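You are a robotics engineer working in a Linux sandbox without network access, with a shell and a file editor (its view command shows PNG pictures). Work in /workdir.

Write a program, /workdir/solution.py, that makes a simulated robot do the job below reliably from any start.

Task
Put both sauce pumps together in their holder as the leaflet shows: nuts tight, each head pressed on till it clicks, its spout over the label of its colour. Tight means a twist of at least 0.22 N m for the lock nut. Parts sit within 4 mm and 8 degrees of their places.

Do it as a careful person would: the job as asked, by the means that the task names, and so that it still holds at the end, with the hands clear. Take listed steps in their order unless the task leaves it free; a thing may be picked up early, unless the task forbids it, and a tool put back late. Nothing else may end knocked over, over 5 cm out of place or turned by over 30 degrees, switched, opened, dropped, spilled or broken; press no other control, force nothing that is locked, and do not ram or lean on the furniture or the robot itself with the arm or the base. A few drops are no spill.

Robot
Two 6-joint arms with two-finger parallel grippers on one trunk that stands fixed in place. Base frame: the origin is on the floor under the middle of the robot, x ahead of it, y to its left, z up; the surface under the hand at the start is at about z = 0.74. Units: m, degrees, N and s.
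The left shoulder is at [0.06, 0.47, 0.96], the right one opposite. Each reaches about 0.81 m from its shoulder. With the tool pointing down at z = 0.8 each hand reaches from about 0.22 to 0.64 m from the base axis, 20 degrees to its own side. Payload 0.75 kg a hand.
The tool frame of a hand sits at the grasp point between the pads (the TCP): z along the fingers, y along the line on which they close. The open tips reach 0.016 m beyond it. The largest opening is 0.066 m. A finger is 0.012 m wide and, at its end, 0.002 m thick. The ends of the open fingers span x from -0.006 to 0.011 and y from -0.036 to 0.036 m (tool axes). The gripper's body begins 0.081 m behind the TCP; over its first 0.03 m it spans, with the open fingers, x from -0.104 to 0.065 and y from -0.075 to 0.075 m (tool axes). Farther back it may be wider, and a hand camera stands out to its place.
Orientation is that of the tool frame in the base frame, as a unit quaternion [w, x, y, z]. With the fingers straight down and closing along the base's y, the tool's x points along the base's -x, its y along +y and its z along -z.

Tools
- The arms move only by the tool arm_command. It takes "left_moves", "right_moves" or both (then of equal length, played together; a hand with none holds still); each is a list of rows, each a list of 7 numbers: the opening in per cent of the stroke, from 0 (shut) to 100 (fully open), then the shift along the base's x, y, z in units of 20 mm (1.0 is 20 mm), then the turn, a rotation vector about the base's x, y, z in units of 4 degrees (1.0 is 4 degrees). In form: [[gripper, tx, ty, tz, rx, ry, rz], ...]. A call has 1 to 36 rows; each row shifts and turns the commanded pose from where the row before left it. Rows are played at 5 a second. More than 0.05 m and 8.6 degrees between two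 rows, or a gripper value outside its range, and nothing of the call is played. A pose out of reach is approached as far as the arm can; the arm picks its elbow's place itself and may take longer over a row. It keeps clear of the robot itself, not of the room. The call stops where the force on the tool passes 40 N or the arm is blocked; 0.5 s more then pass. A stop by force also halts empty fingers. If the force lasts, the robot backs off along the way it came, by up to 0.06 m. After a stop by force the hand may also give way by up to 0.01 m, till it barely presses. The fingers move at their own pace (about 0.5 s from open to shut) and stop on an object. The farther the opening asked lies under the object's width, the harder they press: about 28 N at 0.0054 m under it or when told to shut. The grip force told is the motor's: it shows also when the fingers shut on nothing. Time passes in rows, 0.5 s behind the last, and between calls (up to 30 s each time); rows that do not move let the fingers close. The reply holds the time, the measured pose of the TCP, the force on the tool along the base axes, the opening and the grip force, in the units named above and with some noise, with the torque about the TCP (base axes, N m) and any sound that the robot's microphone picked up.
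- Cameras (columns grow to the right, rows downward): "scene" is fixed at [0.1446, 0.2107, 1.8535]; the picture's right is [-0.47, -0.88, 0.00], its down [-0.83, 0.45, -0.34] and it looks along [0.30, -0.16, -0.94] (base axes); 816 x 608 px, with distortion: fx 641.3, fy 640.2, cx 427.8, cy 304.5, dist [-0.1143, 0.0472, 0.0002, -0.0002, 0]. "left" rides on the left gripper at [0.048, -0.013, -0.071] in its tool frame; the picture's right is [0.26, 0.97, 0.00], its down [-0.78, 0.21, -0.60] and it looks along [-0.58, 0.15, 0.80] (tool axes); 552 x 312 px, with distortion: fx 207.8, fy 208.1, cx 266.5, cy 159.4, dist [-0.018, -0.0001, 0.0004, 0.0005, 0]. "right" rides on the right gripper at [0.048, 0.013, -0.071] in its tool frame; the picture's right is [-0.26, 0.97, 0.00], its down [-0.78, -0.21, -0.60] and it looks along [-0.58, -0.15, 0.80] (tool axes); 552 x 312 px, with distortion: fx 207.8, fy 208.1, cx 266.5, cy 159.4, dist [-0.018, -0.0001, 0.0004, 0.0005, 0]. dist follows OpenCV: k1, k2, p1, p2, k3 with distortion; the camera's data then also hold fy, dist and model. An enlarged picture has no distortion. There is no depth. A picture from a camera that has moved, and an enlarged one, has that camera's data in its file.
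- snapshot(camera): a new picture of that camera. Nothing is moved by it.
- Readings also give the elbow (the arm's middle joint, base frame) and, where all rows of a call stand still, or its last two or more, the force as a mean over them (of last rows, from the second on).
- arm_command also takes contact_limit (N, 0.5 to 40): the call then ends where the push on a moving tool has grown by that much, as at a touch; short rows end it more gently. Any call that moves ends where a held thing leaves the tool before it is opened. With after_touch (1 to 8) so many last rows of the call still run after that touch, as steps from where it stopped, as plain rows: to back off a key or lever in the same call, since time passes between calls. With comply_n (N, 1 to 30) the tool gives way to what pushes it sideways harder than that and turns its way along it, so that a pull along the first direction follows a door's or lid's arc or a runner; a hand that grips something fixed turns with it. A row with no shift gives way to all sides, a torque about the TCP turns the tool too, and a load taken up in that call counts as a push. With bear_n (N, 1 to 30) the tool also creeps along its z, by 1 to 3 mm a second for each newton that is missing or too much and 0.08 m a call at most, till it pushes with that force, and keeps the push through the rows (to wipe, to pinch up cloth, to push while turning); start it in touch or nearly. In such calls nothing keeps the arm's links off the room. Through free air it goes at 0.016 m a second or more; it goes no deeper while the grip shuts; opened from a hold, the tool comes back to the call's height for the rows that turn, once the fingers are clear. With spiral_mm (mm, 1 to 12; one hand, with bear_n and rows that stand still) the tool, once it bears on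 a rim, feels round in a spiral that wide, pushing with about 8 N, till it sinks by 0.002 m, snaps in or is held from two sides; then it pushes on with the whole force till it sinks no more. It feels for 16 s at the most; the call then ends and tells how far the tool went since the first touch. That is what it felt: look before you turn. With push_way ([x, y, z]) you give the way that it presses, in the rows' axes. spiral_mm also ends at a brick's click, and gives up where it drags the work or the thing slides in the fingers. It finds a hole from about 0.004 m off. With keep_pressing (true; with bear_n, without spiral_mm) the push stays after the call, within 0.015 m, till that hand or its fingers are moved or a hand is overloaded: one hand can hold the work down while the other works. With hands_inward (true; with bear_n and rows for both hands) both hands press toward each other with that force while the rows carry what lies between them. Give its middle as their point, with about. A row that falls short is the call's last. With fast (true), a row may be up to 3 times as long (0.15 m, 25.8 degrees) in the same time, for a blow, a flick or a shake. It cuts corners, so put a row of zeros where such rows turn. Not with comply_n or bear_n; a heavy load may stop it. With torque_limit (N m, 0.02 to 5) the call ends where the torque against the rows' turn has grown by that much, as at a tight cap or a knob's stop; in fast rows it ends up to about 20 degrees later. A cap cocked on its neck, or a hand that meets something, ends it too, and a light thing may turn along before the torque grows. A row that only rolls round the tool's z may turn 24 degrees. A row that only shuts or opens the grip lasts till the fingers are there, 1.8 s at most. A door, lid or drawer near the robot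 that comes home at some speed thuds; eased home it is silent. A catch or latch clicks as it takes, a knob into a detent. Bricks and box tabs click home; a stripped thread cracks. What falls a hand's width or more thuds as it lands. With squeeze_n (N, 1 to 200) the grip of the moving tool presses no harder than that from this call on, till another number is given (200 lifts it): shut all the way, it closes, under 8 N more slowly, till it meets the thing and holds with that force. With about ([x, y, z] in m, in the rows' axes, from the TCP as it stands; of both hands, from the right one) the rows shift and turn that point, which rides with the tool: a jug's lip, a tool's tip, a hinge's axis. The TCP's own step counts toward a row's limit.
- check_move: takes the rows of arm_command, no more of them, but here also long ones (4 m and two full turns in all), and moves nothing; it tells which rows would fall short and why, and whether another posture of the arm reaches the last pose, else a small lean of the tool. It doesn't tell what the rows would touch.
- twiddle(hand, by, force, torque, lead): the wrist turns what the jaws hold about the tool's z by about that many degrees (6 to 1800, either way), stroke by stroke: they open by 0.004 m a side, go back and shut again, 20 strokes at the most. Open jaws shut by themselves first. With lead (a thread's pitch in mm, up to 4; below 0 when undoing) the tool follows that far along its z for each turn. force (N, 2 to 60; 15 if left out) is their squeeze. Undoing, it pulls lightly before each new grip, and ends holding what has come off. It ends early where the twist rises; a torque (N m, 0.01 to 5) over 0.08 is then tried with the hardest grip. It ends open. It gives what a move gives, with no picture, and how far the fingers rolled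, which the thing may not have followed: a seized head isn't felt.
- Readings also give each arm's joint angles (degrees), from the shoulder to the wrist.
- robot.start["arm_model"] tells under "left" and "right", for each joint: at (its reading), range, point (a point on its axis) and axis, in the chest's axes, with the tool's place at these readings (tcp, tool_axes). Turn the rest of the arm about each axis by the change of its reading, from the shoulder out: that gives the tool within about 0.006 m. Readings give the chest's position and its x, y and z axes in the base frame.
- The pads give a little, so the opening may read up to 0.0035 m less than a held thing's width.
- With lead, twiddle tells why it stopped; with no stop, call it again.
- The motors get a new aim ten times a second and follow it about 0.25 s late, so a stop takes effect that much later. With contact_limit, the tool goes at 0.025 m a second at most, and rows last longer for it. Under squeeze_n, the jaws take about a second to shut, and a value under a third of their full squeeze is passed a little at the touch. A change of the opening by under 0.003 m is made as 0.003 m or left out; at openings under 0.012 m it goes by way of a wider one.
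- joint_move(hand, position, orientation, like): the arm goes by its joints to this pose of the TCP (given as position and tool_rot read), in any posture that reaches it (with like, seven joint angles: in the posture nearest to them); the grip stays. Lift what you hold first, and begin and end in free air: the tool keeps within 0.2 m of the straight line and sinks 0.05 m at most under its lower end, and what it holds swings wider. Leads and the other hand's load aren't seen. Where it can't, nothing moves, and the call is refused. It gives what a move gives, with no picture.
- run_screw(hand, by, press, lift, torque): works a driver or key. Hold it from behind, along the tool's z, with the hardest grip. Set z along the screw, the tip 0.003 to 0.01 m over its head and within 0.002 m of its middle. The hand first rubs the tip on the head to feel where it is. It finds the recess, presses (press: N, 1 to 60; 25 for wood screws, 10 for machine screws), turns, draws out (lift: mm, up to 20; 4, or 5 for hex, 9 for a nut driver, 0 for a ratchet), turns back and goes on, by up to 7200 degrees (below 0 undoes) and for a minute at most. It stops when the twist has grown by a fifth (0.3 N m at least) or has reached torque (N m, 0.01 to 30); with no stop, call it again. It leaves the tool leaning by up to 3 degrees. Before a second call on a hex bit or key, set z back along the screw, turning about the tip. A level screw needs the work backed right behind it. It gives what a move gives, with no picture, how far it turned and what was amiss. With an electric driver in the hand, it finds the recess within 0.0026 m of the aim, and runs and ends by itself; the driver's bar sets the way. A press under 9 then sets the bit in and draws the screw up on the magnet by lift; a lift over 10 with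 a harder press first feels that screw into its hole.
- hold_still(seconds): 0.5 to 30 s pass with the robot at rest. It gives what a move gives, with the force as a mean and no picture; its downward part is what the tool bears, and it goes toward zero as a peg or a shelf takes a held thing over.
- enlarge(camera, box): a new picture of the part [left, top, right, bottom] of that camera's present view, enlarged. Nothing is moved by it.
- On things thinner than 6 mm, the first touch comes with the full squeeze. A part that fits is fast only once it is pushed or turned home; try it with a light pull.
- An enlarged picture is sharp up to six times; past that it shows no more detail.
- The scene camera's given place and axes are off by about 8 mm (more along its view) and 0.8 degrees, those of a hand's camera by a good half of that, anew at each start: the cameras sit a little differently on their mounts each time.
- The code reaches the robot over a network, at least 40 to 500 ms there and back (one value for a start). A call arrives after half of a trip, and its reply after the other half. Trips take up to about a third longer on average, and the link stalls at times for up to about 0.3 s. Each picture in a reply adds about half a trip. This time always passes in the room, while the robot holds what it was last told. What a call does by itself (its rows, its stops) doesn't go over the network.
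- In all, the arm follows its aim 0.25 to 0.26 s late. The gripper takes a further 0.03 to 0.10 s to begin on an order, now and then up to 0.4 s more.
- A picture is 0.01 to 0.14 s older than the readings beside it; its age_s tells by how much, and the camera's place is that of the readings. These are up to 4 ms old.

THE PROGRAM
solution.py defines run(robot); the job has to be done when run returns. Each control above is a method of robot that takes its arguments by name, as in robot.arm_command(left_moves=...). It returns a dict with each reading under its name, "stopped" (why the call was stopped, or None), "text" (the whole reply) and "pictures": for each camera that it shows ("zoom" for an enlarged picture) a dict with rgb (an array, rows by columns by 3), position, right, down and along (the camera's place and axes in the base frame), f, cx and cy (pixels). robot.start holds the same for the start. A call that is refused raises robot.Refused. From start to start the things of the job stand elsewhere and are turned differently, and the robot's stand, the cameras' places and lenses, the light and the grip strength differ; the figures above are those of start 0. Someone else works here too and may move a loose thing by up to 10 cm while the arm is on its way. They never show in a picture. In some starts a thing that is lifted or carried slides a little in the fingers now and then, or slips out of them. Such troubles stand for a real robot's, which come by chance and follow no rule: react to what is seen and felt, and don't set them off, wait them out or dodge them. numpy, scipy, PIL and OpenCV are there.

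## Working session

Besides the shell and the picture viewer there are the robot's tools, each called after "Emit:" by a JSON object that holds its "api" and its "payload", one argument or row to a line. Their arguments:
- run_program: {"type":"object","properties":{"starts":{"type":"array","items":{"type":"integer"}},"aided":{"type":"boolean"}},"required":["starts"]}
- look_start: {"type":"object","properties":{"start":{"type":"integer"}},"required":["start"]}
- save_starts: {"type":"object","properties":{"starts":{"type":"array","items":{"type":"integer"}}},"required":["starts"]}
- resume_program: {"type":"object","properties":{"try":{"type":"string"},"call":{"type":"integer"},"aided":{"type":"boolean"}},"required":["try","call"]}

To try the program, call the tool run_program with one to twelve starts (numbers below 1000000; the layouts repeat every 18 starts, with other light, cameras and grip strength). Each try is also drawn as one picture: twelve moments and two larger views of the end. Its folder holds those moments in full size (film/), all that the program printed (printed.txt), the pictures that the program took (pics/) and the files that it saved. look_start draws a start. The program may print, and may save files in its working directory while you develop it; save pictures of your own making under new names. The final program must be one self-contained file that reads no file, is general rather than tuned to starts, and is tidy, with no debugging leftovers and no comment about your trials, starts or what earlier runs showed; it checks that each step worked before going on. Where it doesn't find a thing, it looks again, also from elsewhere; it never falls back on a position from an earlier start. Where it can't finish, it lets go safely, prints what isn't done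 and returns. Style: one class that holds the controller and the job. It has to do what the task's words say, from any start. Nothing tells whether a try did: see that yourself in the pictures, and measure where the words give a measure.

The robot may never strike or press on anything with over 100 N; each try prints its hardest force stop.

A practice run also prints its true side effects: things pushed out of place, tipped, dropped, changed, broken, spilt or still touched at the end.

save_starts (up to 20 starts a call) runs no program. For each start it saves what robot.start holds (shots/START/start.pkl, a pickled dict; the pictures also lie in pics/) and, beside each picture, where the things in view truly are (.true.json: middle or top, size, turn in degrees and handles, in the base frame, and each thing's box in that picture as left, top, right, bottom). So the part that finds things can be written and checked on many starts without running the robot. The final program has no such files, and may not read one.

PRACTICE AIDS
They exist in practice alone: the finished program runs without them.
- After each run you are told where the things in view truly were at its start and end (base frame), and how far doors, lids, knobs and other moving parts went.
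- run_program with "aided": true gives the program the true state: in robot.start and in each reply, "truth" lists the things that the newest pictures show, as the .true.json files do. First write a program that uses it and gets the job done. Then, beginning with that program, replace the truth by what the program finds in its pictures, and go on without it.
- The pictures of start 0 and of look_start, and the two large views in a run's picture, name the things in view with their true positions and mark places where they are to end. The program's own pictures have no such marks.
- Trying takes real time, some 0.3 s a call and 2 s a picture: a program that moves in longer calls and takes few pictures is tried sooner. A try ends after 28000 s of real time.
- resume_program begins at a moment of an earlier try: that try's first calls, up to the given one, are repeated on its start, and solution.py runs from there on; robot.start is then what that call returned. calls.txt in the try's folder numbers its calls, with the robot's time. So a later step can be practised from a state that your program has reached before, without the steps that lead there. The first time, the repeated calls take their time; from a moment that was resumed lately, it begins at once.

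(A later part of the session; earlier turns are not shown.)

```bash
cd /workdir && sed -n '/== mark ball_red/,$p' runs/029_start180/log.txt | cut -c1-190 | grep -v "^   text" | head -90
```

```text
== mark ball_red call 253 t 522 03:38:27 cpu 35 rss 268
  hold cost 0.5 tilt 30
      coils [-0.88 -0.85 -0.79 -0.69 -0.84 -0.85 -0.79 -0.77 -0.86 -0.86 -0.81 -0.85 -0.93 -0.9  -0.84 -0.8 ]
   look 256 r spring 0.90 n189 s1.0 [ 0.   1.3  0.  -0.   0.   0. ] T[-1 4 0 y-90 t0 z0.745]
      colour 0.49
   look 258 r spring 0.91 n188 s0.6 [-0.1  0.1  0.   0.   0.   0. ] T[-1 4 0 y-90 t0 z0.745]
      colour 0.40
  shut 0.0232 7.5 [ 0.8   0.3  -0.62  0.21  0.07 -0.01]
   look 269 r spring 0.86 n96 s0.6 [ 0.4 -0.1  0.4  0.4 -0.6  0. ] T[-2 4 -0 y-86 t1 z0.781]
   look 272 r spring 0.99 n96 s0.3 [ 0.   0.1 -0.1  0.1  0.1 -0. ] T[-2 3 0 y-80 t0 z0.911]
   look 272 r barrel 0.76 n84 s1.6 [-0.6 -0.6  0.1 -0.1  0.2  0.1] T[-2 4 -0 y-77 t0 z0.768]
   look 273 l barrel 0.91 n85 s0.6 [ 0.  -0.1  0.1  0.   0.  -0. ] T[-2 5 -0 y-77 t0 z0.768]
   look 273 l spring 0.99 n96 s1.7 [-0.4 -0.6  1.3  0.1  0.2 -0. ] T[-2 4 -1 y-80 t0 z0.912]
  off [ 0.5   0.46  1.06  0.15 -0.21 -0.1 ] change [ 0.29 -0.35 -0.26 -0.16 -0.16  0.02]
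   look 279 l barrel 0.88 n85 s0.7 [ 0.  0.  0.  0. -0.  0.] T[-2 4 -0 y-77 t0 z0.768]
   look 279 l spring 1.00 n70 s1.6 [ 0.3 -0.5 -0.1  0.3  0.1 -0. ] T[-2 4 -1 y-81 t0 z0.891]
  enter 5 [  0.52   0.26  -2.69   0.53   0.24 -80.07] [2.9, 4.2, 0.2]
   look 281 l barrel 0.86 n85 s1.0 [ 0.1  0.   0.   0.  -0.  -0. ] T[-2 4 -0 y-78 t0 z0.768]
   look 281 l spring 0.95 n41 s1.2 [ 0.1 -0.5 -0.4  0.  -0.  -0. ] T[-3 4 -1 y-81 t1 z0.880]
  enter 14 [  1.17  -0.95 -13.4    0.13  -0.29 -80.1 ] [-2.3, -2.3, -1.0]
  enter 28 [  0.93   0.14 -27.1    0.07  -0.09 -80.07] [-1.0, -1.6, -1.2]
   look 285 l barrel 0.88 n85 s1.0 [-0.  0. -0. -0.  0.  0.] T[-2 4 -0 y-78 t0 z0.768]
   look 285 l spring 0.46 n121 s2.3  T[-3 5 -71 y-68 t0 z0.796]
== mark spring_yellow call 285 t 595 03:39:58 cpu 38 rss 268
  hold cost 0.0 tilt 25
      coils [-0.82 -0.79 -0.8  -0.78 -0.75 -0.78 -0.77 -0.76 -0.79 -0.79 -0.83 -0.86 -0.85 -0.84 -0.83 -0.83]
   look 288 r spring 0.78 n192 s0.6 [-0.8  0.2  0.   0.  -0.  -0. ] T[-1 4 0 y-90 t0 z0.745]
      colour 0.68
   look 290 r spring 0.88 n188 s1.0 [ 0.2  0.1 -0.  -0.  -0.  -0. ] T[-2 4 0 y-90 t0 z0.745]
      colour 0.54
  shut 0.0239 7.2 [-0.17 -1.1  -0.1  -0.13  0.43  0.17]
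   look 295 r spring 0.73 n96 s0.5 [ 0.6 -0.1 -0.2  0.4 -0.5  0. ] T[-2 4 -0 y-90 t0 z0.780]
   look 298 r spring 0.97 n96 s0.3 [ 0.  -0.1  0.1  0.1 -0.   0. ] T[-2 4 -1 y-65 t1 z0.913]
   look 298 r barrel 0.78 n84 s1.1 [-0.  -0.5  0.2  0.  -0.1 -0. ] T[-1 4 -1 y-65 t0 z0.768]
   look 299 l barrel 0.88 n86 s0.9 [-0.   0.3 -0.1 -0.   0.1 -0. ] T[-1 4 -1 y-65 t0 z0.768]
   look 299 l spring 0.94 n96 s2.4 [-0.7 -1.2  1.6 -0.   0.2  0. ] T[-1 5 -1 y-65 t1 z0.913]
  off [ 0.28 -0.59  1.33 -0.03 -0.09 -0.03] change [ 0.87  0.73 -0.98  0.02 -0.14  0.03]
   look 304 l barrel 0.85 n86 s1.8 [-0.  -0.2  0.  -0.1  0.  -0. ] T[-1 3 -1 y-65 t0 z0.768]
   look 304 l spring 0.96 n67 s1.5 [ 0.2 -0.6 -0.3  0.2  0.1 -0. ] T[-1 5 -1 y-65 t1 z0.889]
  enter 5 [  0.85  -1.01  -4.31   0.26  -0.12 -59.86] [0.0, -0.1, -1.0]
   look 306 l barrel 0.78 n86 s1.4 [-0.1 -0.   0.   0.   0.1  0. ] T[-1 3 -1 y-65 t0 z0.768]
   look 306 l spring 0.94 n35 s0.9 [ 0.5  0.3  0.3  0.1 -0.3  0. ] T[-1 4 -1 y-65 t1 z0.878]
  enter 14 [  0.5   -0.91 -15.56   0.01  -0.37 -60.09] [0.3, 1.1, -0.3]
  enter 28 [  0.95  -1.49 -26.08   0.02  -0.16 -59.92] [-0.3, 0.2, -0.3]
   look 310 l barrel 0.84 n86 s1.1 [-0.1 -0.   0.  -0.   0.  -0. ] T[-1 3 -1 y-65 t0 z0.768]
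      moved spring (0.41, 0.9)
   look 310 l spring 0.82 n31 s4.6 [ -1.4   0.3 -23.7   0.6   0.5   0. ] T[-1 6 -49 y-63 t0 z0.796]
   look 311 r barrel 0.79 n84 s1.1 [ 0.2 -0.1  0.  -0.   0.   0. ] T[-2 3 -1 y-65 t0 z0.768]
      moved spring (0.6, 3.2)
   look 311 r spring 0.67 n73 s2.2 [-1.6 -2.6  3.7 -0.8 -2.4 -0. ] T[2 8 -53 y-63 t0 z0.796]
TROUBLE the spring did not drop into the barrel
  hold cost 3.8 tilt 25
      coils [-0.57 -0.54 -0.56 -0.59 -0.52 -0.5  -0.56 -0.55 -0.61 -0.65 -0.62 -0.55 -0.58 -0.61 -0.56 -0.62]
   look 316 r spring 0.65 n58 s1.8 [-1.3 -2.7 -1.1 -0.4 -0.3 -0. ] T[4 11 -52 y-63 t0 z0.796]
      colour 0.82
      moved spring (0.68, 4.3)
   look 318 r spring 0.66 n49 s2.5 [-0.6  0.3 -1.   0.2  1.  -0. ] T[4 11 -51 y-63 t0 z0.796]
      colour 0.94
  shut 0.0384 5.6 [-0.54  0.16  0.17  0.01 -0.22  0.16]
TROUBLE the fingers missed the spring
  hold cost 4.0 tilt 25
      coils [-0.48 -0.46 -0.57 -0.55 -0.5  -0.54 -0.5  -0.56 -0.55 -0.51 -0.54 -0.63 -0.53 -0.5  -0.51 -0.53]
   look 327 r spring 0.63 n55 s2.3 [ 1.5  2.   1.3 -0.2 -0.4 -0. ] T[2 11 -52 y-64 t0 z0.796]
      colour 0.82
   look 329 r spring 0.64 n48 s4.2 [-0.5 -0.7 -1.8 -0.3  0.1 -0. ] T[3 12 -50 y-64 t0 z0.796]
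      colour 0.94
  shut 0.0395 6.2 [ 0.04  0.19  0.13  0.27  0.12 -0.05]
TROUBLE the fingers missed the spring
  hold cost 3.7 tilt 25
      coils [-0.5  -0.59 -0.62 -0.61 -0.57 -0.54 -0.49 -0.6  -0.58 -0.62 -0.58 -0.57 -0.58 -0.52 -0.55 -0.58]
   look 338 r spring 0.57 n57 s2.3  T[2 13 -50 y-66 t0 z0.796]
      colour 0.83
TROUBLE the spring is not where it was
spring [0.51 0.45 0.51] colour 0.98 score 0.49 [314.15 -99.48 742.  ] False
spring [0.48 0.44 0.37 0.  ] colour 0.96 score 0.32 [ 470.15 -139.48  745.  ] True
== mark end call 398 t 808 03:45:01 cpu 50 rss 268
```

```bash
cd /workdir; ls; wc -l src/*.py
```

```text
core.py
dims.py
ed.py
fa.py
fb.pkl
fb.py
fc.py
fd.py
fe.pkl
fe.py
ff.py
fg.py
job.py
kin.py
lib0.py
m.sh
meas.py
mk.sh
mock.py
mont.py
old
pics
runs
s0.pkl
s21.pkl
shapes.py
shots
solution.py
src
start0
t1.py
t10.py
t11.py
t12.py
t13.py
t14.py
t15.py
t2.py
t3.py
t4.py
t5.py
t6.py
t7.py
t8.py
t9.py
v
vis.py
  182 src/a_geom.py
  239 src/b_shapes.py
  231 src/c_vision.py
  476 src/d_ctl.py
   86 src/dev.py
  581 src/e2_job.py
  119 src/e_job.py
    4 src/f_run.py
   28 src/fr.py
    5 src/sv.py
    7 src/x.py
 1958 total
```

```bash
cd /workdir; cat src/a_geom.py src/b_shapes.py
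```

```text
"""Put two sauce pumps together in their holder.

The hand cameras fit edge models of the parts. One Kalman filter holds the parts' poses together
with what is wrong in the arms' readings and in the cameras' mounts. The left hand sets in jars
and covers, the right hand everything else. Lengths are in metres and angles in radians.
"""
from functools import lru_cache
from itertools import groupby, product
from types import SimpleNamespace as Record

import cv2
import numpy as np
from scipy.linalg import block_diag
from scipy.spatial.transform import Rotation

DEG = np.pi / 180
UP = np.array([0., 0., 1.])
JOINTS = [0, 1, 3, 4, 5, 6]
STIFFNESS, DROOP = np.array([43, 265, 255, 10.4, 37, 10.4]), .57
TABLE, TRAY = .74, .745
SEEN = .6


# ---------------------------------------------------------------- geometry

def turn(vector):
    return Rotation.from_rotvec(vector).as_matrix()


def pose(p=(0, 0, 0), R=None, yaw=0.):
    T = np.eye(4)
    T[:3, :3] = turn(UP * yaw) if R is None else R
    T[:3, 3] = p
    return T


def inv(T):
    return pose(-T[:3, :3].T @ T[:3, 3], T[:3, :3].T)


def apply(T, P):
    return np.asarray(P, float) @ T[:3, :3].T + T[:3, 3]


def norm(v):
    return np.linalg.norm(v, axis=-1)


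def unit(v):
    return v / np.maximum(norm(v), 1e-12)[..., None]


def wrap(angle, period=2 * np.pi):
    return (angle + period / 2) % period - period / 2


def heading(angle):
    return np.stack([np.cos(angle), np.sin(angle), 0 * angle], -1)


def bearing(v):
    return np.arctan2(v[1], v[0])


def lean(T):
    """How far the frame's z is from upright."""
    return np.arccos(np.clip(T[2, 2], -1, 1))


def raised(T, height):
    return pose(UP * height) @ T


def small(step):
    """The motion made of the shift step[:3] and the turn step[3:]."""
    return pose(step[:3], turn(step[3:]))


def about(pivot, step):
    """The same, turning about pivot."""
    return pose(pivot) @ small(step) @ pose(-pivot)


def gap(T, F):
    """The shift and turn that take the frame F to T."""
    return np.r_[T[:3, 3] - F[:3, 3], Rotation.from_matrix(T[:3, :3] @ F[:3, :3].T).as_rotvec()]


def between(A, B, s):
    return about(A[:3, 3], s * gap(B, A)) @ A


def lever(T, pivot):
    """Takes a small motion in the frame T to the same motion in base axes about pivot."""
    R = T[:3, :3]
    return np.block([[R, np.cross(R.T, pivot - T[:3, 3]).T], [np.zeros((3, 3)), R]])


def aimed(point, yaw, tilt, depth=0.):
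    """The tool pose that points down, tilted toward yaw, with point that far beyond its TCP."""
    R = turn(UP * yaw) @ turn([0, np.pi - tilt, 0])
    return pose(np.asarray(point, float) - depth * R[:, 2], R)


def facing(G):
    """The yaw of such a tool pose."""
    return bearing(G[:3, 1]) - np.pi / 2


def eased(n):
    """n steps up to 1, short at both ends."""
    s = np.arange(1, n + 1) / n
    return s * s * (3 - 2 * s)


def widened(points, margin):
    return (points[:, None] + margin * np.r_[np.eye(3), -np.eye(3)]).reshape(-1, 3)


def best(options):
    """Of pairs of a cost and a choice, the cheapest choice."""
    return min(options, key=lambda option: option[0])[1]


# ---------------------------------------------------------------- the arms

def chain(arm, q):
    """The tool pose at the joint angles q, with a point on each joint's axis and the axes."""
    M, points, axes = np.eye(4), [], []
    for point, axis, R in zip(arm.points, arm.axes, turn(arm.axes * (q - arm.rest)[:, None])):
        points.append(apply(M, point))
        axes.append(M[:3, :3] @ axis)
        M = M @ pose(point - R @ point, R)
    return M @ arm.tool, np.array(points), np.array(axes)


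def jacobian(points, axes, pivot):
    return np.c_[np.cross(axes, pivot - points), axes].T


def solve(arm, T, q):
    """Joint angles near q that give the tool pose T."""
    for _ in range(20):
        F, points, axes = chain(arm, q)
        J, miss = jacobian(points, axes, F[:3, 3]), gap(T, F)
        if norm(miss) < 1e-6:
            break
        step = np.linalg.solve(J.T @ J + 1e-6 * np.eye(6), J.T @ miss)
        q = q + step / max(1, abs(step).max() / .3)
    return q


def loads(arm, q):
    """Roughly the torque of the arm's own weight on each joint."""
    T, points, axes = chain(arm, q)
    weights = ((points[1:3].mean(0), 8, 2), (points[[2, 4]].mean(0), 7, 4), (apply(T, [0, 0, -.11]), 9, 6))
    return sum(-w * jacobian(points, axes, at)[2] * (np.arange(6) < carriers) for at, w, carriers in weights)


def command(arm, q):
    """The pose to ask for so that the arm, drooping under its weight, gets to the joint angles q."""
    return chain(arm, q - DROOP * loads(arm, q) / STIFFNESS)[0]


def friction(arm, q):
    """By how much the command has to lead each joint before it moves."""
    return (np.array([.19, .47, .37, .2, .3, .24]) + .051 * abs(loads(arm, q)) * (np.arange(6) == 1)) * DEG


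def stretch(arm, T):
    """How far the wrist is from the shoulder at the tool pose T."""
    return norm(apply(T, [0, 0, -.2]) - arm.points[1])


def wrist_bend(arm, T):
    """The sines of how far the tool at T is bent down from the line of the forearm, and aside."""
    out = apply(T, [0, 0, -.2]) - arm.points[1]
    slope = np.arcsin(unit(out)[2]) - np.arccos(min(norm(out) / .606, 1))
    ahead = unit(out * [1, 1, 0])
    return np.array([ahead * np.sin(slope) - UP * np.cos(slope), np.cross(UP, ahead)]) @ T[:3, 2]


# ---------------------------------------------------------------- models of the parts
# A model is a list of pieces. Wires give edges: a sharp edge has no radius, a round rod shows two
# outlines. Solids hide what is behind them, bulk is only in the way. Spots have a known colour.

def wire(points, tangents, radius=0.):
    points = np.array(points, float)
    return [('wire', np.c_[points, unit(np.broadcast_to(tangents, points.shape)), np.full(len(points), radius)])]


def line(a, b, radius=0., spacing=.006):
    a, b = np.array(a, float), np.array(b, float)
    n = max(2, int(norm(b - a) / spacing))
    return wire(a + np.outer((np.arange(n) + .5) / n, b - a), b - a, radius)


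def frame(x, y0, y1, z, shift=0., spacing=.006, trim=0., radius=0.):
    corners = np.array([(shift - x, y0, z), (shift + x, y0, z), (shift + x, y1, z), (shift - x, y1, z)])
    sides = zip(corners, np.roll(corners, 1, 0))
    return sum((line(a + trim * unit(b - a), b - trim * unit(b - a), radius, spacing) for a, b in sides), [])


def square(half, z, shift=0., **options):
    return frame(half, -half, half, z, shift, **options)


def ring(radius, z, n=32):
    a = np.arange(n) * 2 * np.pi / n
    return wire(radius * heading(a) + UP * z, heading(a + np.pi / 2))


def block(x0, x1, y0, y1, z0, z1):
    return [('solid', np.c_[np.r_[np.eye(3), -np.eye(3)], [x1, y1, z1, -x0, -y0, -z0]])]


def rod(radius, z0, z1, spacing=.005):
    sides = np.c_[heading(np.arange(20) * np.pi / 10), np.full(20, .985 * radius)]
    outline = line(UP * z0, UP * z1, radius, spacing) if spacing else []
    return outline + [('solid', np.r_[sides, [[0, 0, 1, z1], [0, 0, -1, -z0]]])]


def spots(colour, radius, z, n=8):
    return [(colour, radius * heading(np.arange(n) * 2 * np.pi / n) + UP * z)]


def bulk(pieces):
    return [('bulk', data) for _, data in pieces]


def model(pieces, period=0., big=False, sunk=0., rough=.00015, plain=1., wiry=False):
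    """The part looks the same after a turn of period; one without a period is round.

    A stand on the tray may hide it up to the height sunk. Its edges are true to about rough,
    and the share plain of them can be made out. Of a wiry part only the outline counts."""
    def of(*kinds):
        return [data for kind, data in pieces if kind in kinds]
    wires = np.concatenate([np.zeros((0, 7)), *of('wire')])
    return Record(wires=wires, extent=norm(wires[:, :3]).max(initial=.016), solids=of('solid'), balls=of('ball'),
                  bulk=of('solid', 'bulk'), period=period, big=big, sunk=sunk, rough=rough, plain=plain, wiry=wiry,
                  spots=[piece for piece in pieces if piece[0] not in ('wire', 'solid', 'ball', 'bulk')])


def holder_model():
    pieces = frame(.122, -.0615, .0615, .095) + frame(.122, -.1155, -.0615, .012)
    pieces += frame(.122, -.1155, .0615, 0, spacing=.012) + block(-.122, .122, -.1155, .0615, 0, .012)
    pieces += block(-.122, .122, .047, .0615, 0, .095) + block(-.122, .122, -.0615, -.047, 0, .095)
    pieces += block(-.013, .013, -.06, .06, 0, .095)
    for side in (-1, 1):
        pieces += square(.047, .095, .06 * side) + block(*sorted((.107 * side, .122 * side)), -.06, .06, 0, .095)
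        for y in (-.0615, .0615):
            pieces += line((.122 * side, y, .012), (.122 * side, y, .095), 0, .008)
    return model(pieces, 2 * np.pi, big=True, rough=.0003)


def jar_model():
    pieces = square(.044, .1088, trim=.004, radius=.0013) + square(.0435, 0, trim=.005)
    pieces += block(-.047, .047, -.047, .047, .106, .1086)
    for corner in heading(np.arange(1, 8, 2) * np.pi / 4) * 2 ** .5:
        pieces += line(.0405 * corner + UP * .003, .0423 * corner + UP * .108, .003, .01)
    sides = np.c_[heading(np.arange(8) * np.pi / 4)[:, :2], [-.0164, -.0232] * 4, [.0435, .0603] * 4]
    pieces += [('solid', np.r_[sides, [[0, 0, 1, .108], [0, 0, -1, 0]]])]
    return model(pieces + spots('pale', .04, .11) + spots('pale', .04, .03), np.pi / 2, big=True, rough=.0003)


def cover_model():
    pieces = square(.0485, .012) + square(.0485, .0086) + block(-.0485, .0485, -.0485, .0485, .0086, .012)
    pieces += ring(.021, .03) + ring(.0176, .0307) + rod(.021, .012, .0303, .004) + block(-.041, .041, -.041, .041, 0, .01)
    return model(pieces + spots('pale', .038, .012), np.pi / 2, big=True, rough=.0002)


def head_model(colour):
    pieces = ring(.0193, .014) + ring(.0193, .0235) + ring(.0155, .0278) + ring(.013, 0, 24)
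    pieces += rod(.0193, .014, .0235, .003) + rod(.0155, .0235, .0278, 0) + rod(.013, 0, .014, .003)
    pieces += line((.023, 0, .0188), (.066, 0, .017), .0049, .003) + line((.0805, 0, .012), (.0835, 0, .004), .0049, .003)
    pieces += spots(colour, .012, .027) + [(colour, np.linspace((.025, 0, .018), (.075, 0, .016), 8))]
    return model(pieces + bulk(block(0, .088, -.005, .005, .002, .024)), 2 * np.pi)


@lru_cache
def spring_model(phase, held=False):
    """A spring as seen from near by, its wire beginning at the bearing phase.

    It stands over a peg or, when held, bends so that only its lowest turns are of use."""
    def point(t):
        return .0111 * heading(phase + 2 * np.pi * t) + UP * np.clip(.0075 * t - .00375, .0006, .059)[:, None]
    t = (np.arange(48 if held else 108) + .5) / 12
    pieces = wire(point(t), point(t + .01) - point(t), .00095) + ([] if held else rod(.009, 0, .025, 0))
    return model(pieces + bulk(rod(.012, 0, .06, 0)) + MODELS['spring'].spots, rough=.0002, plain=.87)


def finger_lines(width, side):
    """Corners of a finger's tip and the ways its four edges run back from there, in the tool frame."""
    tip = np.array([[-2.45, 0, 18.3], [7.35, 0, 18.3], [7.35, 2.4, 18.3], [-2.45, 2.4, 18.3]]) / 1000
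    back = np.array([[-.358, .097, -1], [.193, .097, -1], [.193, .437, -1], [-.358, .437, -1]])
    return (tip + [0, width / 2, 0]) * [1, side, 1], back * [1, side, 1]


def finger_hulls(width):
    """Corners of the convex pieces that make up the fingers."""
    hulls = []
    for side in (-1, 1):
        tip, back = finger_lines(width, side)
        knuckle = [(x, side * (width / 2 + y), z) for x, z in ((.0195, -.034), (.021, -.058)) for y in (.008, .036)]
        hulls += [np.r_[tip, tip + .075 * back], np.r_[knuckle, tip + .045 * back, tip + .075 * back]]
    return hulls


def fingers_model(width):
    pieces = []
    for side in (-1, 1):
        tip, back = finger_lines(width, side)
        pieces += line(tip[0], tip[1], 0, .0012)
        for i in (0, 2):
            pieces += line(tip[i] + .002 * back[i], tip[i] + .04 * back[i], 0, .002)
    return model(pieces)


MODELS = {
    'holder': holder_model(),
    'jar': jar_model(),
    'cover': cover_model(),
    'barrel': model(ring(.0205, .126) + ring(.0205, .117) + ring(.0125, .1257) + rod(.016, .005, .117, .008) + rod(.013, 0, .005, 0)
                    + rod(.0205, .117, .126, .003) + spots('pale', .0175, .126) + spots('black', .004, .126), sunk=.016),
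    'ball': model([('ball', (.008, .008))] + spots('orange', .003, .01) + bulk(rod(.008, 0, .016, 0))),
    'spring': model(ring(.012, .0595, 24) + ring(.012, .0005, 24) + rod(.012, .001, .059, .003)
                    + spots('pale', .009, .04) + spots('pale', .009, .02), rough=.0004, wiry=True),
    'plunger': model(ring(.0125, .017, 20) + ring(.005, .1, 10) + rod(.0125, 0, .017, .004) + rod(.005, .017, .1)
                     + spots('pale', .009, .017) + [('pale', np.linspace(UP * .02, UP * .1, 8))], sunk=.01),
    'nut': model(ring(.0257, .025) + ring(.026, 0) + rod(.026, 0, .025, .004) + spots('black', .018, .025)),
    'collar': model(ring(.011, .0134, 24) + ring(.011, 0, 24) + ring(.0054, .0132, 12) + rod(.011, 0, .0134, .003)
                    + spots('green', .008, .014)),
    'red head': head_model('red'),
    'yellow head': head_model('yellow'),
}
LABELS = {x: np.array([(x + dx, -.062, z) for dx in np.linspace(-.03, .03, 7) for z in (.055, .065, .075)]) for x in (-.06, .06)}
DRIP_TRAY = model(frame(.122, -.1155, -.0615, .012) + line((-.122, -.1155, 0), (.122, -.1155, 0)))


@lru_cache
def hand_points(width):
    """Points on the outside of a hand, in its tool frame."""
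    points = []
    for side in (-1, 1):
        tip, back = finger_lines(width, side)
        for s in (0, .008, .016, .025, .035, .05, .065, .08):
            corners = tip + s * back
            points += [corners, (corners + np.roll(corners, 1, 0)) / 2]
    body = np.meshgrid(np.linspace(-.104, .04, 8), np.linspace(-.075, .075, 9), [-.081, -.11, -.15])
    camera = np.meshgrid([.045, .066], [-.023, 0, .023], [-.068, -.09])
    return np.concatenate(points + [np.stack(grid, -1).reshape(-1, 3) for grid in (body, camera)])


def shape_points(shape):
    return outline(shape, np.array([1., 0, 0]))[0]


def clearance(P, bodies):
    """Roughly how near the points come to the bodies, up to 0.05."""
    least = .05
    for shape, T in bodies:
        near = apply(inv(T), P[norm(P - T[:3, 3]) < shape.extent + .05])
        for planes in shape.bulk if len(near) else ():
            least = (near @ planes[:, :3].T - planes[:, 3]).max(1).min(initial=least)
    return least


def outline(shape, eye):
    """Points and tangents of the model's edges as seen from eye, all in its own frame."""
    P, D, r = shape.wires[:, :3], shape.wires[:, 3:6], shape.wires[:, 6:]
    for radius, z in shape.balls:
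        view = unit(eye - UP * z)
        flat = unit(np.cross(view, [.3, .5, .1]))
        a = np.arange(16)[:, None] * np.pi / 16
        P, D = np.tile(UP * z, (16, 1)), flat * np.cos(a) + np.cross(view, flat) * np.sin(a)
        r = np.full((16, 1), radius)
    toward = eye - P - ((eye - P) * D).sum(1, keepdims=True) * D
    k = np.minimum(r / np.maximum(norm(toward), 1e-6)[:, None], 1)
    middle, aside = P + r * k * unit(toward), r * np.sqrt(1 - k * k) * np.cross(D, unit(toward))
    thick = r[:, 0] > 0
    return np.r_[middle + aside, (middle - aside)[thick]], np.r_[D, D[thick]]


def hidden(shape, P, eye):
    """Which points lie behind the model's solids, all in its own frame."""
    covered = np.zeros(len(P), bool)
    for planes in shape.solids:
        a, b = (X @ planes[:, :3].T - planes[:, 3] + .0004 for X in (P, eye))
        s = a / np.where(a == b, 1, a - b)
        enter, leave = np.where((a > 0) & (b <= 0), s, 0).max(1), np.where((a <= 0) & (b > 0), s, 1).min(1)
        covered |= (enter < leave) & ~((a > 0) & (b > 0)).any(1)
    return covered


def unhidden(P, eye, bodies):
    keep = np.ones(len(P), bool)
    for shape, T in bodies:
        back = inv(T)
        keep[keep] = ~hidden(shape, apply(back, P[keep]), apply(back, eye))
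    return keep


def in_the_way(shape, T, P, eye):
    """Whether the model at T hides any of the points."""
    ray = P.mean(0) - eye
    aside = T[:3, 3] - eye - ray * np.clip((T[:3, 3] - eye) @ ray / (ray @ ray), 0, 1)
    return norm(aside) < shape.extent + norm(P - P.mean(0)).max() and not unhidden(P, eye, [(shape, T)]).all()


def edges(shape, T, eye, others=(), floor=-1.):
    """The edges of the model at T that show from eye, above the height floor in its own frame."""
    own_eye = apply(inv(T), eye)
    P, D = outline(shape, own_eye)
    keep = P[:, 2] >= floor
    if shape.wiry:
        keep &= (P[:, 2] < P[:, 2].max()) | (((own_eye - P) * P)[:, :2].sum(1) < 0)
    P, D = apply(T, P[keep]), D[keep] @ T[:3, :3].T
    keep = unhidden(P, eye, [(shape, T), *others])
    return P[keep], D[keep]
```

```bash
cd /workdir; cat src/c_vision.py
```

```text
# ---------------------------------------------------------------- pictures
# A view holds an undistorted picture, its lens, its camera's pose T and the pixels behind fingers.

def camera_pose(picture):
    axes = np.array([picture[key] for key in ('right', 'down', 'along')]).T
    return pose(picture['position'], Rotation.from_matrix(axes).as_matrix())


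def new_view(picture):
    rgb = np.ascontiguousarray(picture['rgb'], np.uint8)
    return Record(rgb=rgb, image=rgb.astype(np.float32), size=np.array(rgb.shape[1::-1]), f=picture['f'],
                  centre=np.array([picture['cx'], picture['cy']]) - .5, T=camera_pose(picture),
                  blind=bordered(np.zeros(rgb.shape[:2], np.uint8)), maps={})


def bordered(blind):
    return np.pad(blind[2:-2, 2:-2], 2, constant_values=1)


def project(view, P):
    c = (P - view.T[:3, 3]) @ view.T[:3, :3]
    return view.centre + view.f * c[..., :2] / np.maximum(c[..., 2:], 1e-4)


def pixels(view, uv):
    """Rows and columns of the pixels uv. What lies outside the picture falls on its blind border."""
    return tuple(np.clip(uv[..., i] + .5, 0, view.size[i] - 1).astype(int) for i in (1, 0))


def shows(view, uv):
    return view.blind[pixels(view, uv)] == 0


def across(view, P, D):
    """Directions in the picture at right angles to the edges."""
    d = unit(project(view, P + 1e-4 * D) - project(view, P))
    return np.stack([d[..., 1], -d[..., 0]], -1)


def blank_out(view, corners, margin):
    """Mark the outline of a convex body as blind."""
    depth = apply(inv(view.T), corners)[:, 2]
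    if depth.min() > .003:
        hull = cv2.convexHull(np.clip(project(view, corners), -2e4, 2e4).astype(np.int32))
        cv2.fillConvexPoly(view.blind, hull, 1)
        cv2.polylines(view.blind, [hull], True, 1, 3 + int(2 * margin * view.f / depth.max()))


def colour_map(view, name):
    """How well each pixel has the named colour, from 0 to 255."""
    if name not in view.maps:
        hue, rich, bright = cv2.split(cv2.cvtColor(view.image / 255, cv2.COLOR_RGB2HSV))
        dark = bright < .42 * np.percentile(bright[view.blind == 0], 70)
        bands = {'red': (-20, 11, .55), 'orange': (9, 32, .62), 'yellow': (33, 62, .6), 'green': (85, 170, .35),
                 'blue': (-170, -125, .3)}
        masks = {key: ((hue - low) % 360 < high - low) & (rich > least) & (bright > .12)
                 for key, (low, high, least) in bands.items()}
        masks['pale'] = ~np.any(list(masks.values()), 0) & ~dark
        masks['black'] = dark
        view.maps.update({key: cv2.GaussianBlur(255 * mask.astype(np.uint8), (0, 0), 1) for key, mask in masks.items()})
    return view.maps[name]


def softened(view):
    """The view blurred till the wires of a distant spring run together."""
    return Record(**{**vars(view), 'image': cv2.GaussianBlur(view.image, (0, 0), 1.3), 'maps': {}})


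def edge_maps(view, blur):
    """For each of 12 directions, how near each pixel is to an edge across that direction."""
    if blur not in view.maps:
        smooth = cv2.GaussianBlur(view.image, (0, 0), 1.)
        gx, gy = cv2.Sobel(smooth, -1, 1, 0) / 8, cv2.Sobel(smooth, -1, 0, 1) / 8
        xx, xy, yy = (gx * gx).sum(2), (gx * gy).sum(2), (gy * gy).sum(2)
        angle, size = .5 * np.arctan2(2 * xy, xx - yy), np.sqrt(xx + yy)
        x, y = np.meshgrid(*[np.arange(n, dtype=np.float32) for n in view.size])
        c, s = np.cos(angle), np.sin(angle)
        crest = (size >= cv2.remap(size, x + c, y + s, 1)) & (size >= cv2.remap(size, x - c, y - s, 1))
        crest &= view.blind == 0
        floor = 2.5 * np.percentile(size, 35) + .5
        maps = np.zeros((12, *size.shape), np.uint8)
        for k in range(12):
            along = crest & (np.abs(np.cos(angle - k * np.pi / 12)) > .965)
            for level in (1, 2.5):
                far = cv2.distanceTransform((~(along & (size > level * floor))).astype(np.uint8), cv2.DIST_L2, 3)
                maps[k] += (127 * np.exp(-.5 * np.minimum(far / blur, 9) ** 2)).astype(np.uint8)
        view.maps[blur] = maps
    return view.maps[blur]


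def agreement(view, uv, n, blur):
    """How well edges lie under the pixels uv, across the directions n, and which of these pixels show."""
    k = np.round(np.arctan2(n[..., 1], n[..., 0]) * 12 / np.pi).astype(int) % 12
    at = pixels(view, uv)
    seen = view.blind[at] == 0
    return edge_maps(view, blur)[(k, *at)] * seen / 254, seen


def crossings(view, uv, n, reach):
    """Offsets and weights of the edges met along the directions n through the pixels uv."""
    s = np.arange(-reach - 3, reach + 3.1, .5)
    t = np.stack([-n[:, 1], n[:, 0]], 1)
    profile = 0
    for side in (-1.5, -.5, .5, 1.5):
        at = ((uv + side * t)[:, None] + s[:, None] * n[:, None]).astype(np.float32)
        profile = profile + cv2.remap(view.image, at, None, cv2.INTER_LINEAR, borderMode=cv2.BORDER_REPLICATE) / 4
    x = np.arange(-5, 6)
    kernel = x * np.exp(-.5 * (x / 1.6) ** 2)
    slope = norm(cv2.filter2D(profile, -1, (2 * kernel / (kernel @ x))[None]))
    a, b, c = slope[:, 4:-6], slope[:, 5:-5], slope[:, 6:-4]
    offset = s[5:-5] + .25 * np.clip((a - c) / np.minimum(a - 2 * b + c, -1e-6), -1, 1)
    floor = min(2.5 * np.percentile(slope, 25) + .5, 5.)
    weight = np.where((b >= a) & (b > c) & (b > floor), np.sqrt(b / (b + 8 * floor)), 0)
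    return offset, weight * shows(view, uv[:, None] + s[5:-5, None] * n[:, None])


def flow(view, P, pivot):
    """How the pixels of the points P move with a shift and a turn about pivot."""
    c = apply(inv(view.T), P)
    g = np.concatenate([np.tile(np.eye(2), (len(P), 1, 1)), -c[:, :2, None] / c[:, 2:, None]], 2)
    g = view.f / c[:, 2:, None] * g @ view.T[:3, :3].T
    return np.concatenate([g, np.cross((P - pivot)[:, None], g)], 2)


def settle(view, trace, pivot, spread, step, widths):
    """Draw the edges given by trace(motion) onto those of the picture, beginning at step.

    spread is the covariance of the shift and turn about pivot before this picture."""
    prior = np.linalg.inv(spread)
    for width in widths:
        P, D = trace(about(pivot, step))
        keep = shows(view, project(view, P))
        if keep.sum() < 8:
            return None
        P, D = P[keep], D[keep]
        n = across(view, P, D)
        J = np.einsum('ni,nij->nj', n, flow(view, P, pivot + step[:3]))
        offset, weight = crossings(view, project(view, P), n, np.ceil(2.5 * width + 1))
        change, trust = np.zeros(6), min(1., 40 / len(J)) / width ** 2
        for _ in range(6):
            miss = offset - (J @ change)[:, None]
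            w = weight * np.exp(-.5 * (miss / width) ** 2)
            w /= w.sum(1, keepdims=True) + .12
            H = trust * J.T * w.sum(1) @ J + prior
            change = change + np.linalg.solve(H, trust * J.T @ (w * miss).sum(1) - prior @ (step + change))
        step = step + change
    near = (weight * np.exp(-.5 * (miss / (1.2 * width)) ** 2)).max(1)
    return Record(step=step, spread=np.linalg.inv(H), count=len(J), support=np.minimum(near / .45, 1).mean(),
                  surprise=np.sqrt(step @ prior @ step))


def fit(view, trace, pivot, spread):
    """Try many placings within spread, settle the likeliest few and give the best of them."""
    P, D = trace(np.eye(4))
    keep = shows(view, project(view, P))
    if keep.sum() < 8:
        return None
    thin = slice(None, None, 1 + keep.sum() // 150)
    P, D = P[keep][thin], D[keep][thin]
    uv, n, J = project(view, P), across(view, P, D), flow(view, P, pivot)
    root, chance = np.linalg.cholesky(spread), np.random.default_rng(0)
    blur = 2. if np.sqrt(((J @ root) ** 2).sum(2).mean()) < 8 else 4.
    draws = np.r_[np.zeros((1, 6)), 1.3 * chance.standard_normal((2500, 6))]
    for scatter in (.35, .12, 0):
        value, seen = agreement(view, uv + np.einsum('nij,kj->kni', J @ root, draws), n, blur)
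        merit = (value + .25 * ~seen).mean(1) - .004 * (draws ** 2).sum(1)
        draws = draws[np.argsort(-merit)[:40]]
        if scatter:
            draws = np.r_[draws, np.repeat(draws, 20, 0) + scatter * chance.standard_normal((800, 6))]
    starts = []
    for step in draws @ root.T:
        if len(starts) < 3 and all(norm(J @ (step - other)).mean() > blur for other in starts):
            starts.append(step)
    results = [settle(view, trace, pivot, spread, step, (blur, 1.5, 1., .7)) for step in starts]
    return max(filter(None, results), key=lambda r: r.support - .004 * r.surprise ** 2, default=None)


def scan(views, shape, area, z, others=()):
    """Places and turns in area (x0, x1, y0, y1) where the upright model suits the views, best first."""
    views = [softened(view) for view in views] if shape.wiry else views
    spacing, blur = (.005, 4.) if shape.big else (.002, 2.)
    yaws = np.arange(0, shape.period, 7.5 * DEG) if shape.period else np.zeros(1)
    side = 26 * spacing
    tile = np.arange(spacing - side, side, 2 * spacing) / 2
    tile = np.stack(np.meshgrid(tile, tile, [0.]), -1).reshape(-1, 3)
    found = np.zeros((0, 5))
    for x in np.arange(area[0], area[1], side) + side / 2:
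        for y in np.arange(area[2], area[3], side) + side / 2:
            middle = np.array([x, y, z])
            near = [view for view in views if shows(view, project(view, middle + tile[::45] + UP * .02)).mean() > .3]
            near = sorted(near, key=lambda view: norm(view.T[:3, 3] - middle))[:5]
            shifts = tile[tinted(near, shape.spots[:1], pose(middle), tile) > .45]
            if near and len(shifts):
                merits = np.array([matched(near, shape, T, shifts, others, blur) * tinted(near, shape.spots, T, shifts) ** .5
                                   for T in (pose(middle, yaw=yaw) for yaw in yaws)])
                found = np.r_[found, np.c_[merits.max(0), middle + shifts, yaws[merits.argmax(0)]]]
    best = []
    while len(found) and len(best) < 10:
        merit, *place, yaw = found[found[:, 0].argmax()]
        best.append((merit, pose(place, yaw=yaw)))
        found = found[norm(found[:, 1:4] - place) > 8 * spacing]
    return best


def tinted(views, spots, T, shifts=np.zeros((1, 3))):
    """For each shift of the model, the share of its spots that have their colour in the views."""
    good, count = np.zeros(len(shifts)) + 1e-9, 0
    for view in views:
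        for colour, points in spots:
            uv = project(view, apply(T, points) + shifts[:, None])
            seen = shows(view, uv)
            good, count = good + (colour_map(view, colour)[pixels(view, uv)] * seen).sum(1) / 255, count + seen.sum(1)
    return good / (count + 1) if spots else good + 1


def matched(views, shape, T, shifts=np.zeros((1, 3)), others=(), blur=2., unseen=0.):
    """For each shift of the model, the share of its edges that the views bear out."""
    good, count = np.zeros(len(shifts)), 0
    for view in views:
        P, D = edges(shape, T, view.T[:3, 3], others, shape.sunk - 1e-6)
        thin = slice(None, None, 1 + len(P) // 80)
        P, D = P[thin], D[thin]
        if len(P):
            value, seen = agreement(view, project(view, P + shifts[:, None]), across(view, P, D), blur)
            good, count = good + value.sum(1) / len(P), count + seen.mean(1)
    return (good + .3 * unseen) / (count + .3)


def on_tray(views, shape, T):
    """Whether the model at T plainly stands on a tray: the trays are blue."""
    return tinted(views, spots('blue', .058 if shape.big else .037, 0, 16), T)[0] > .45
```

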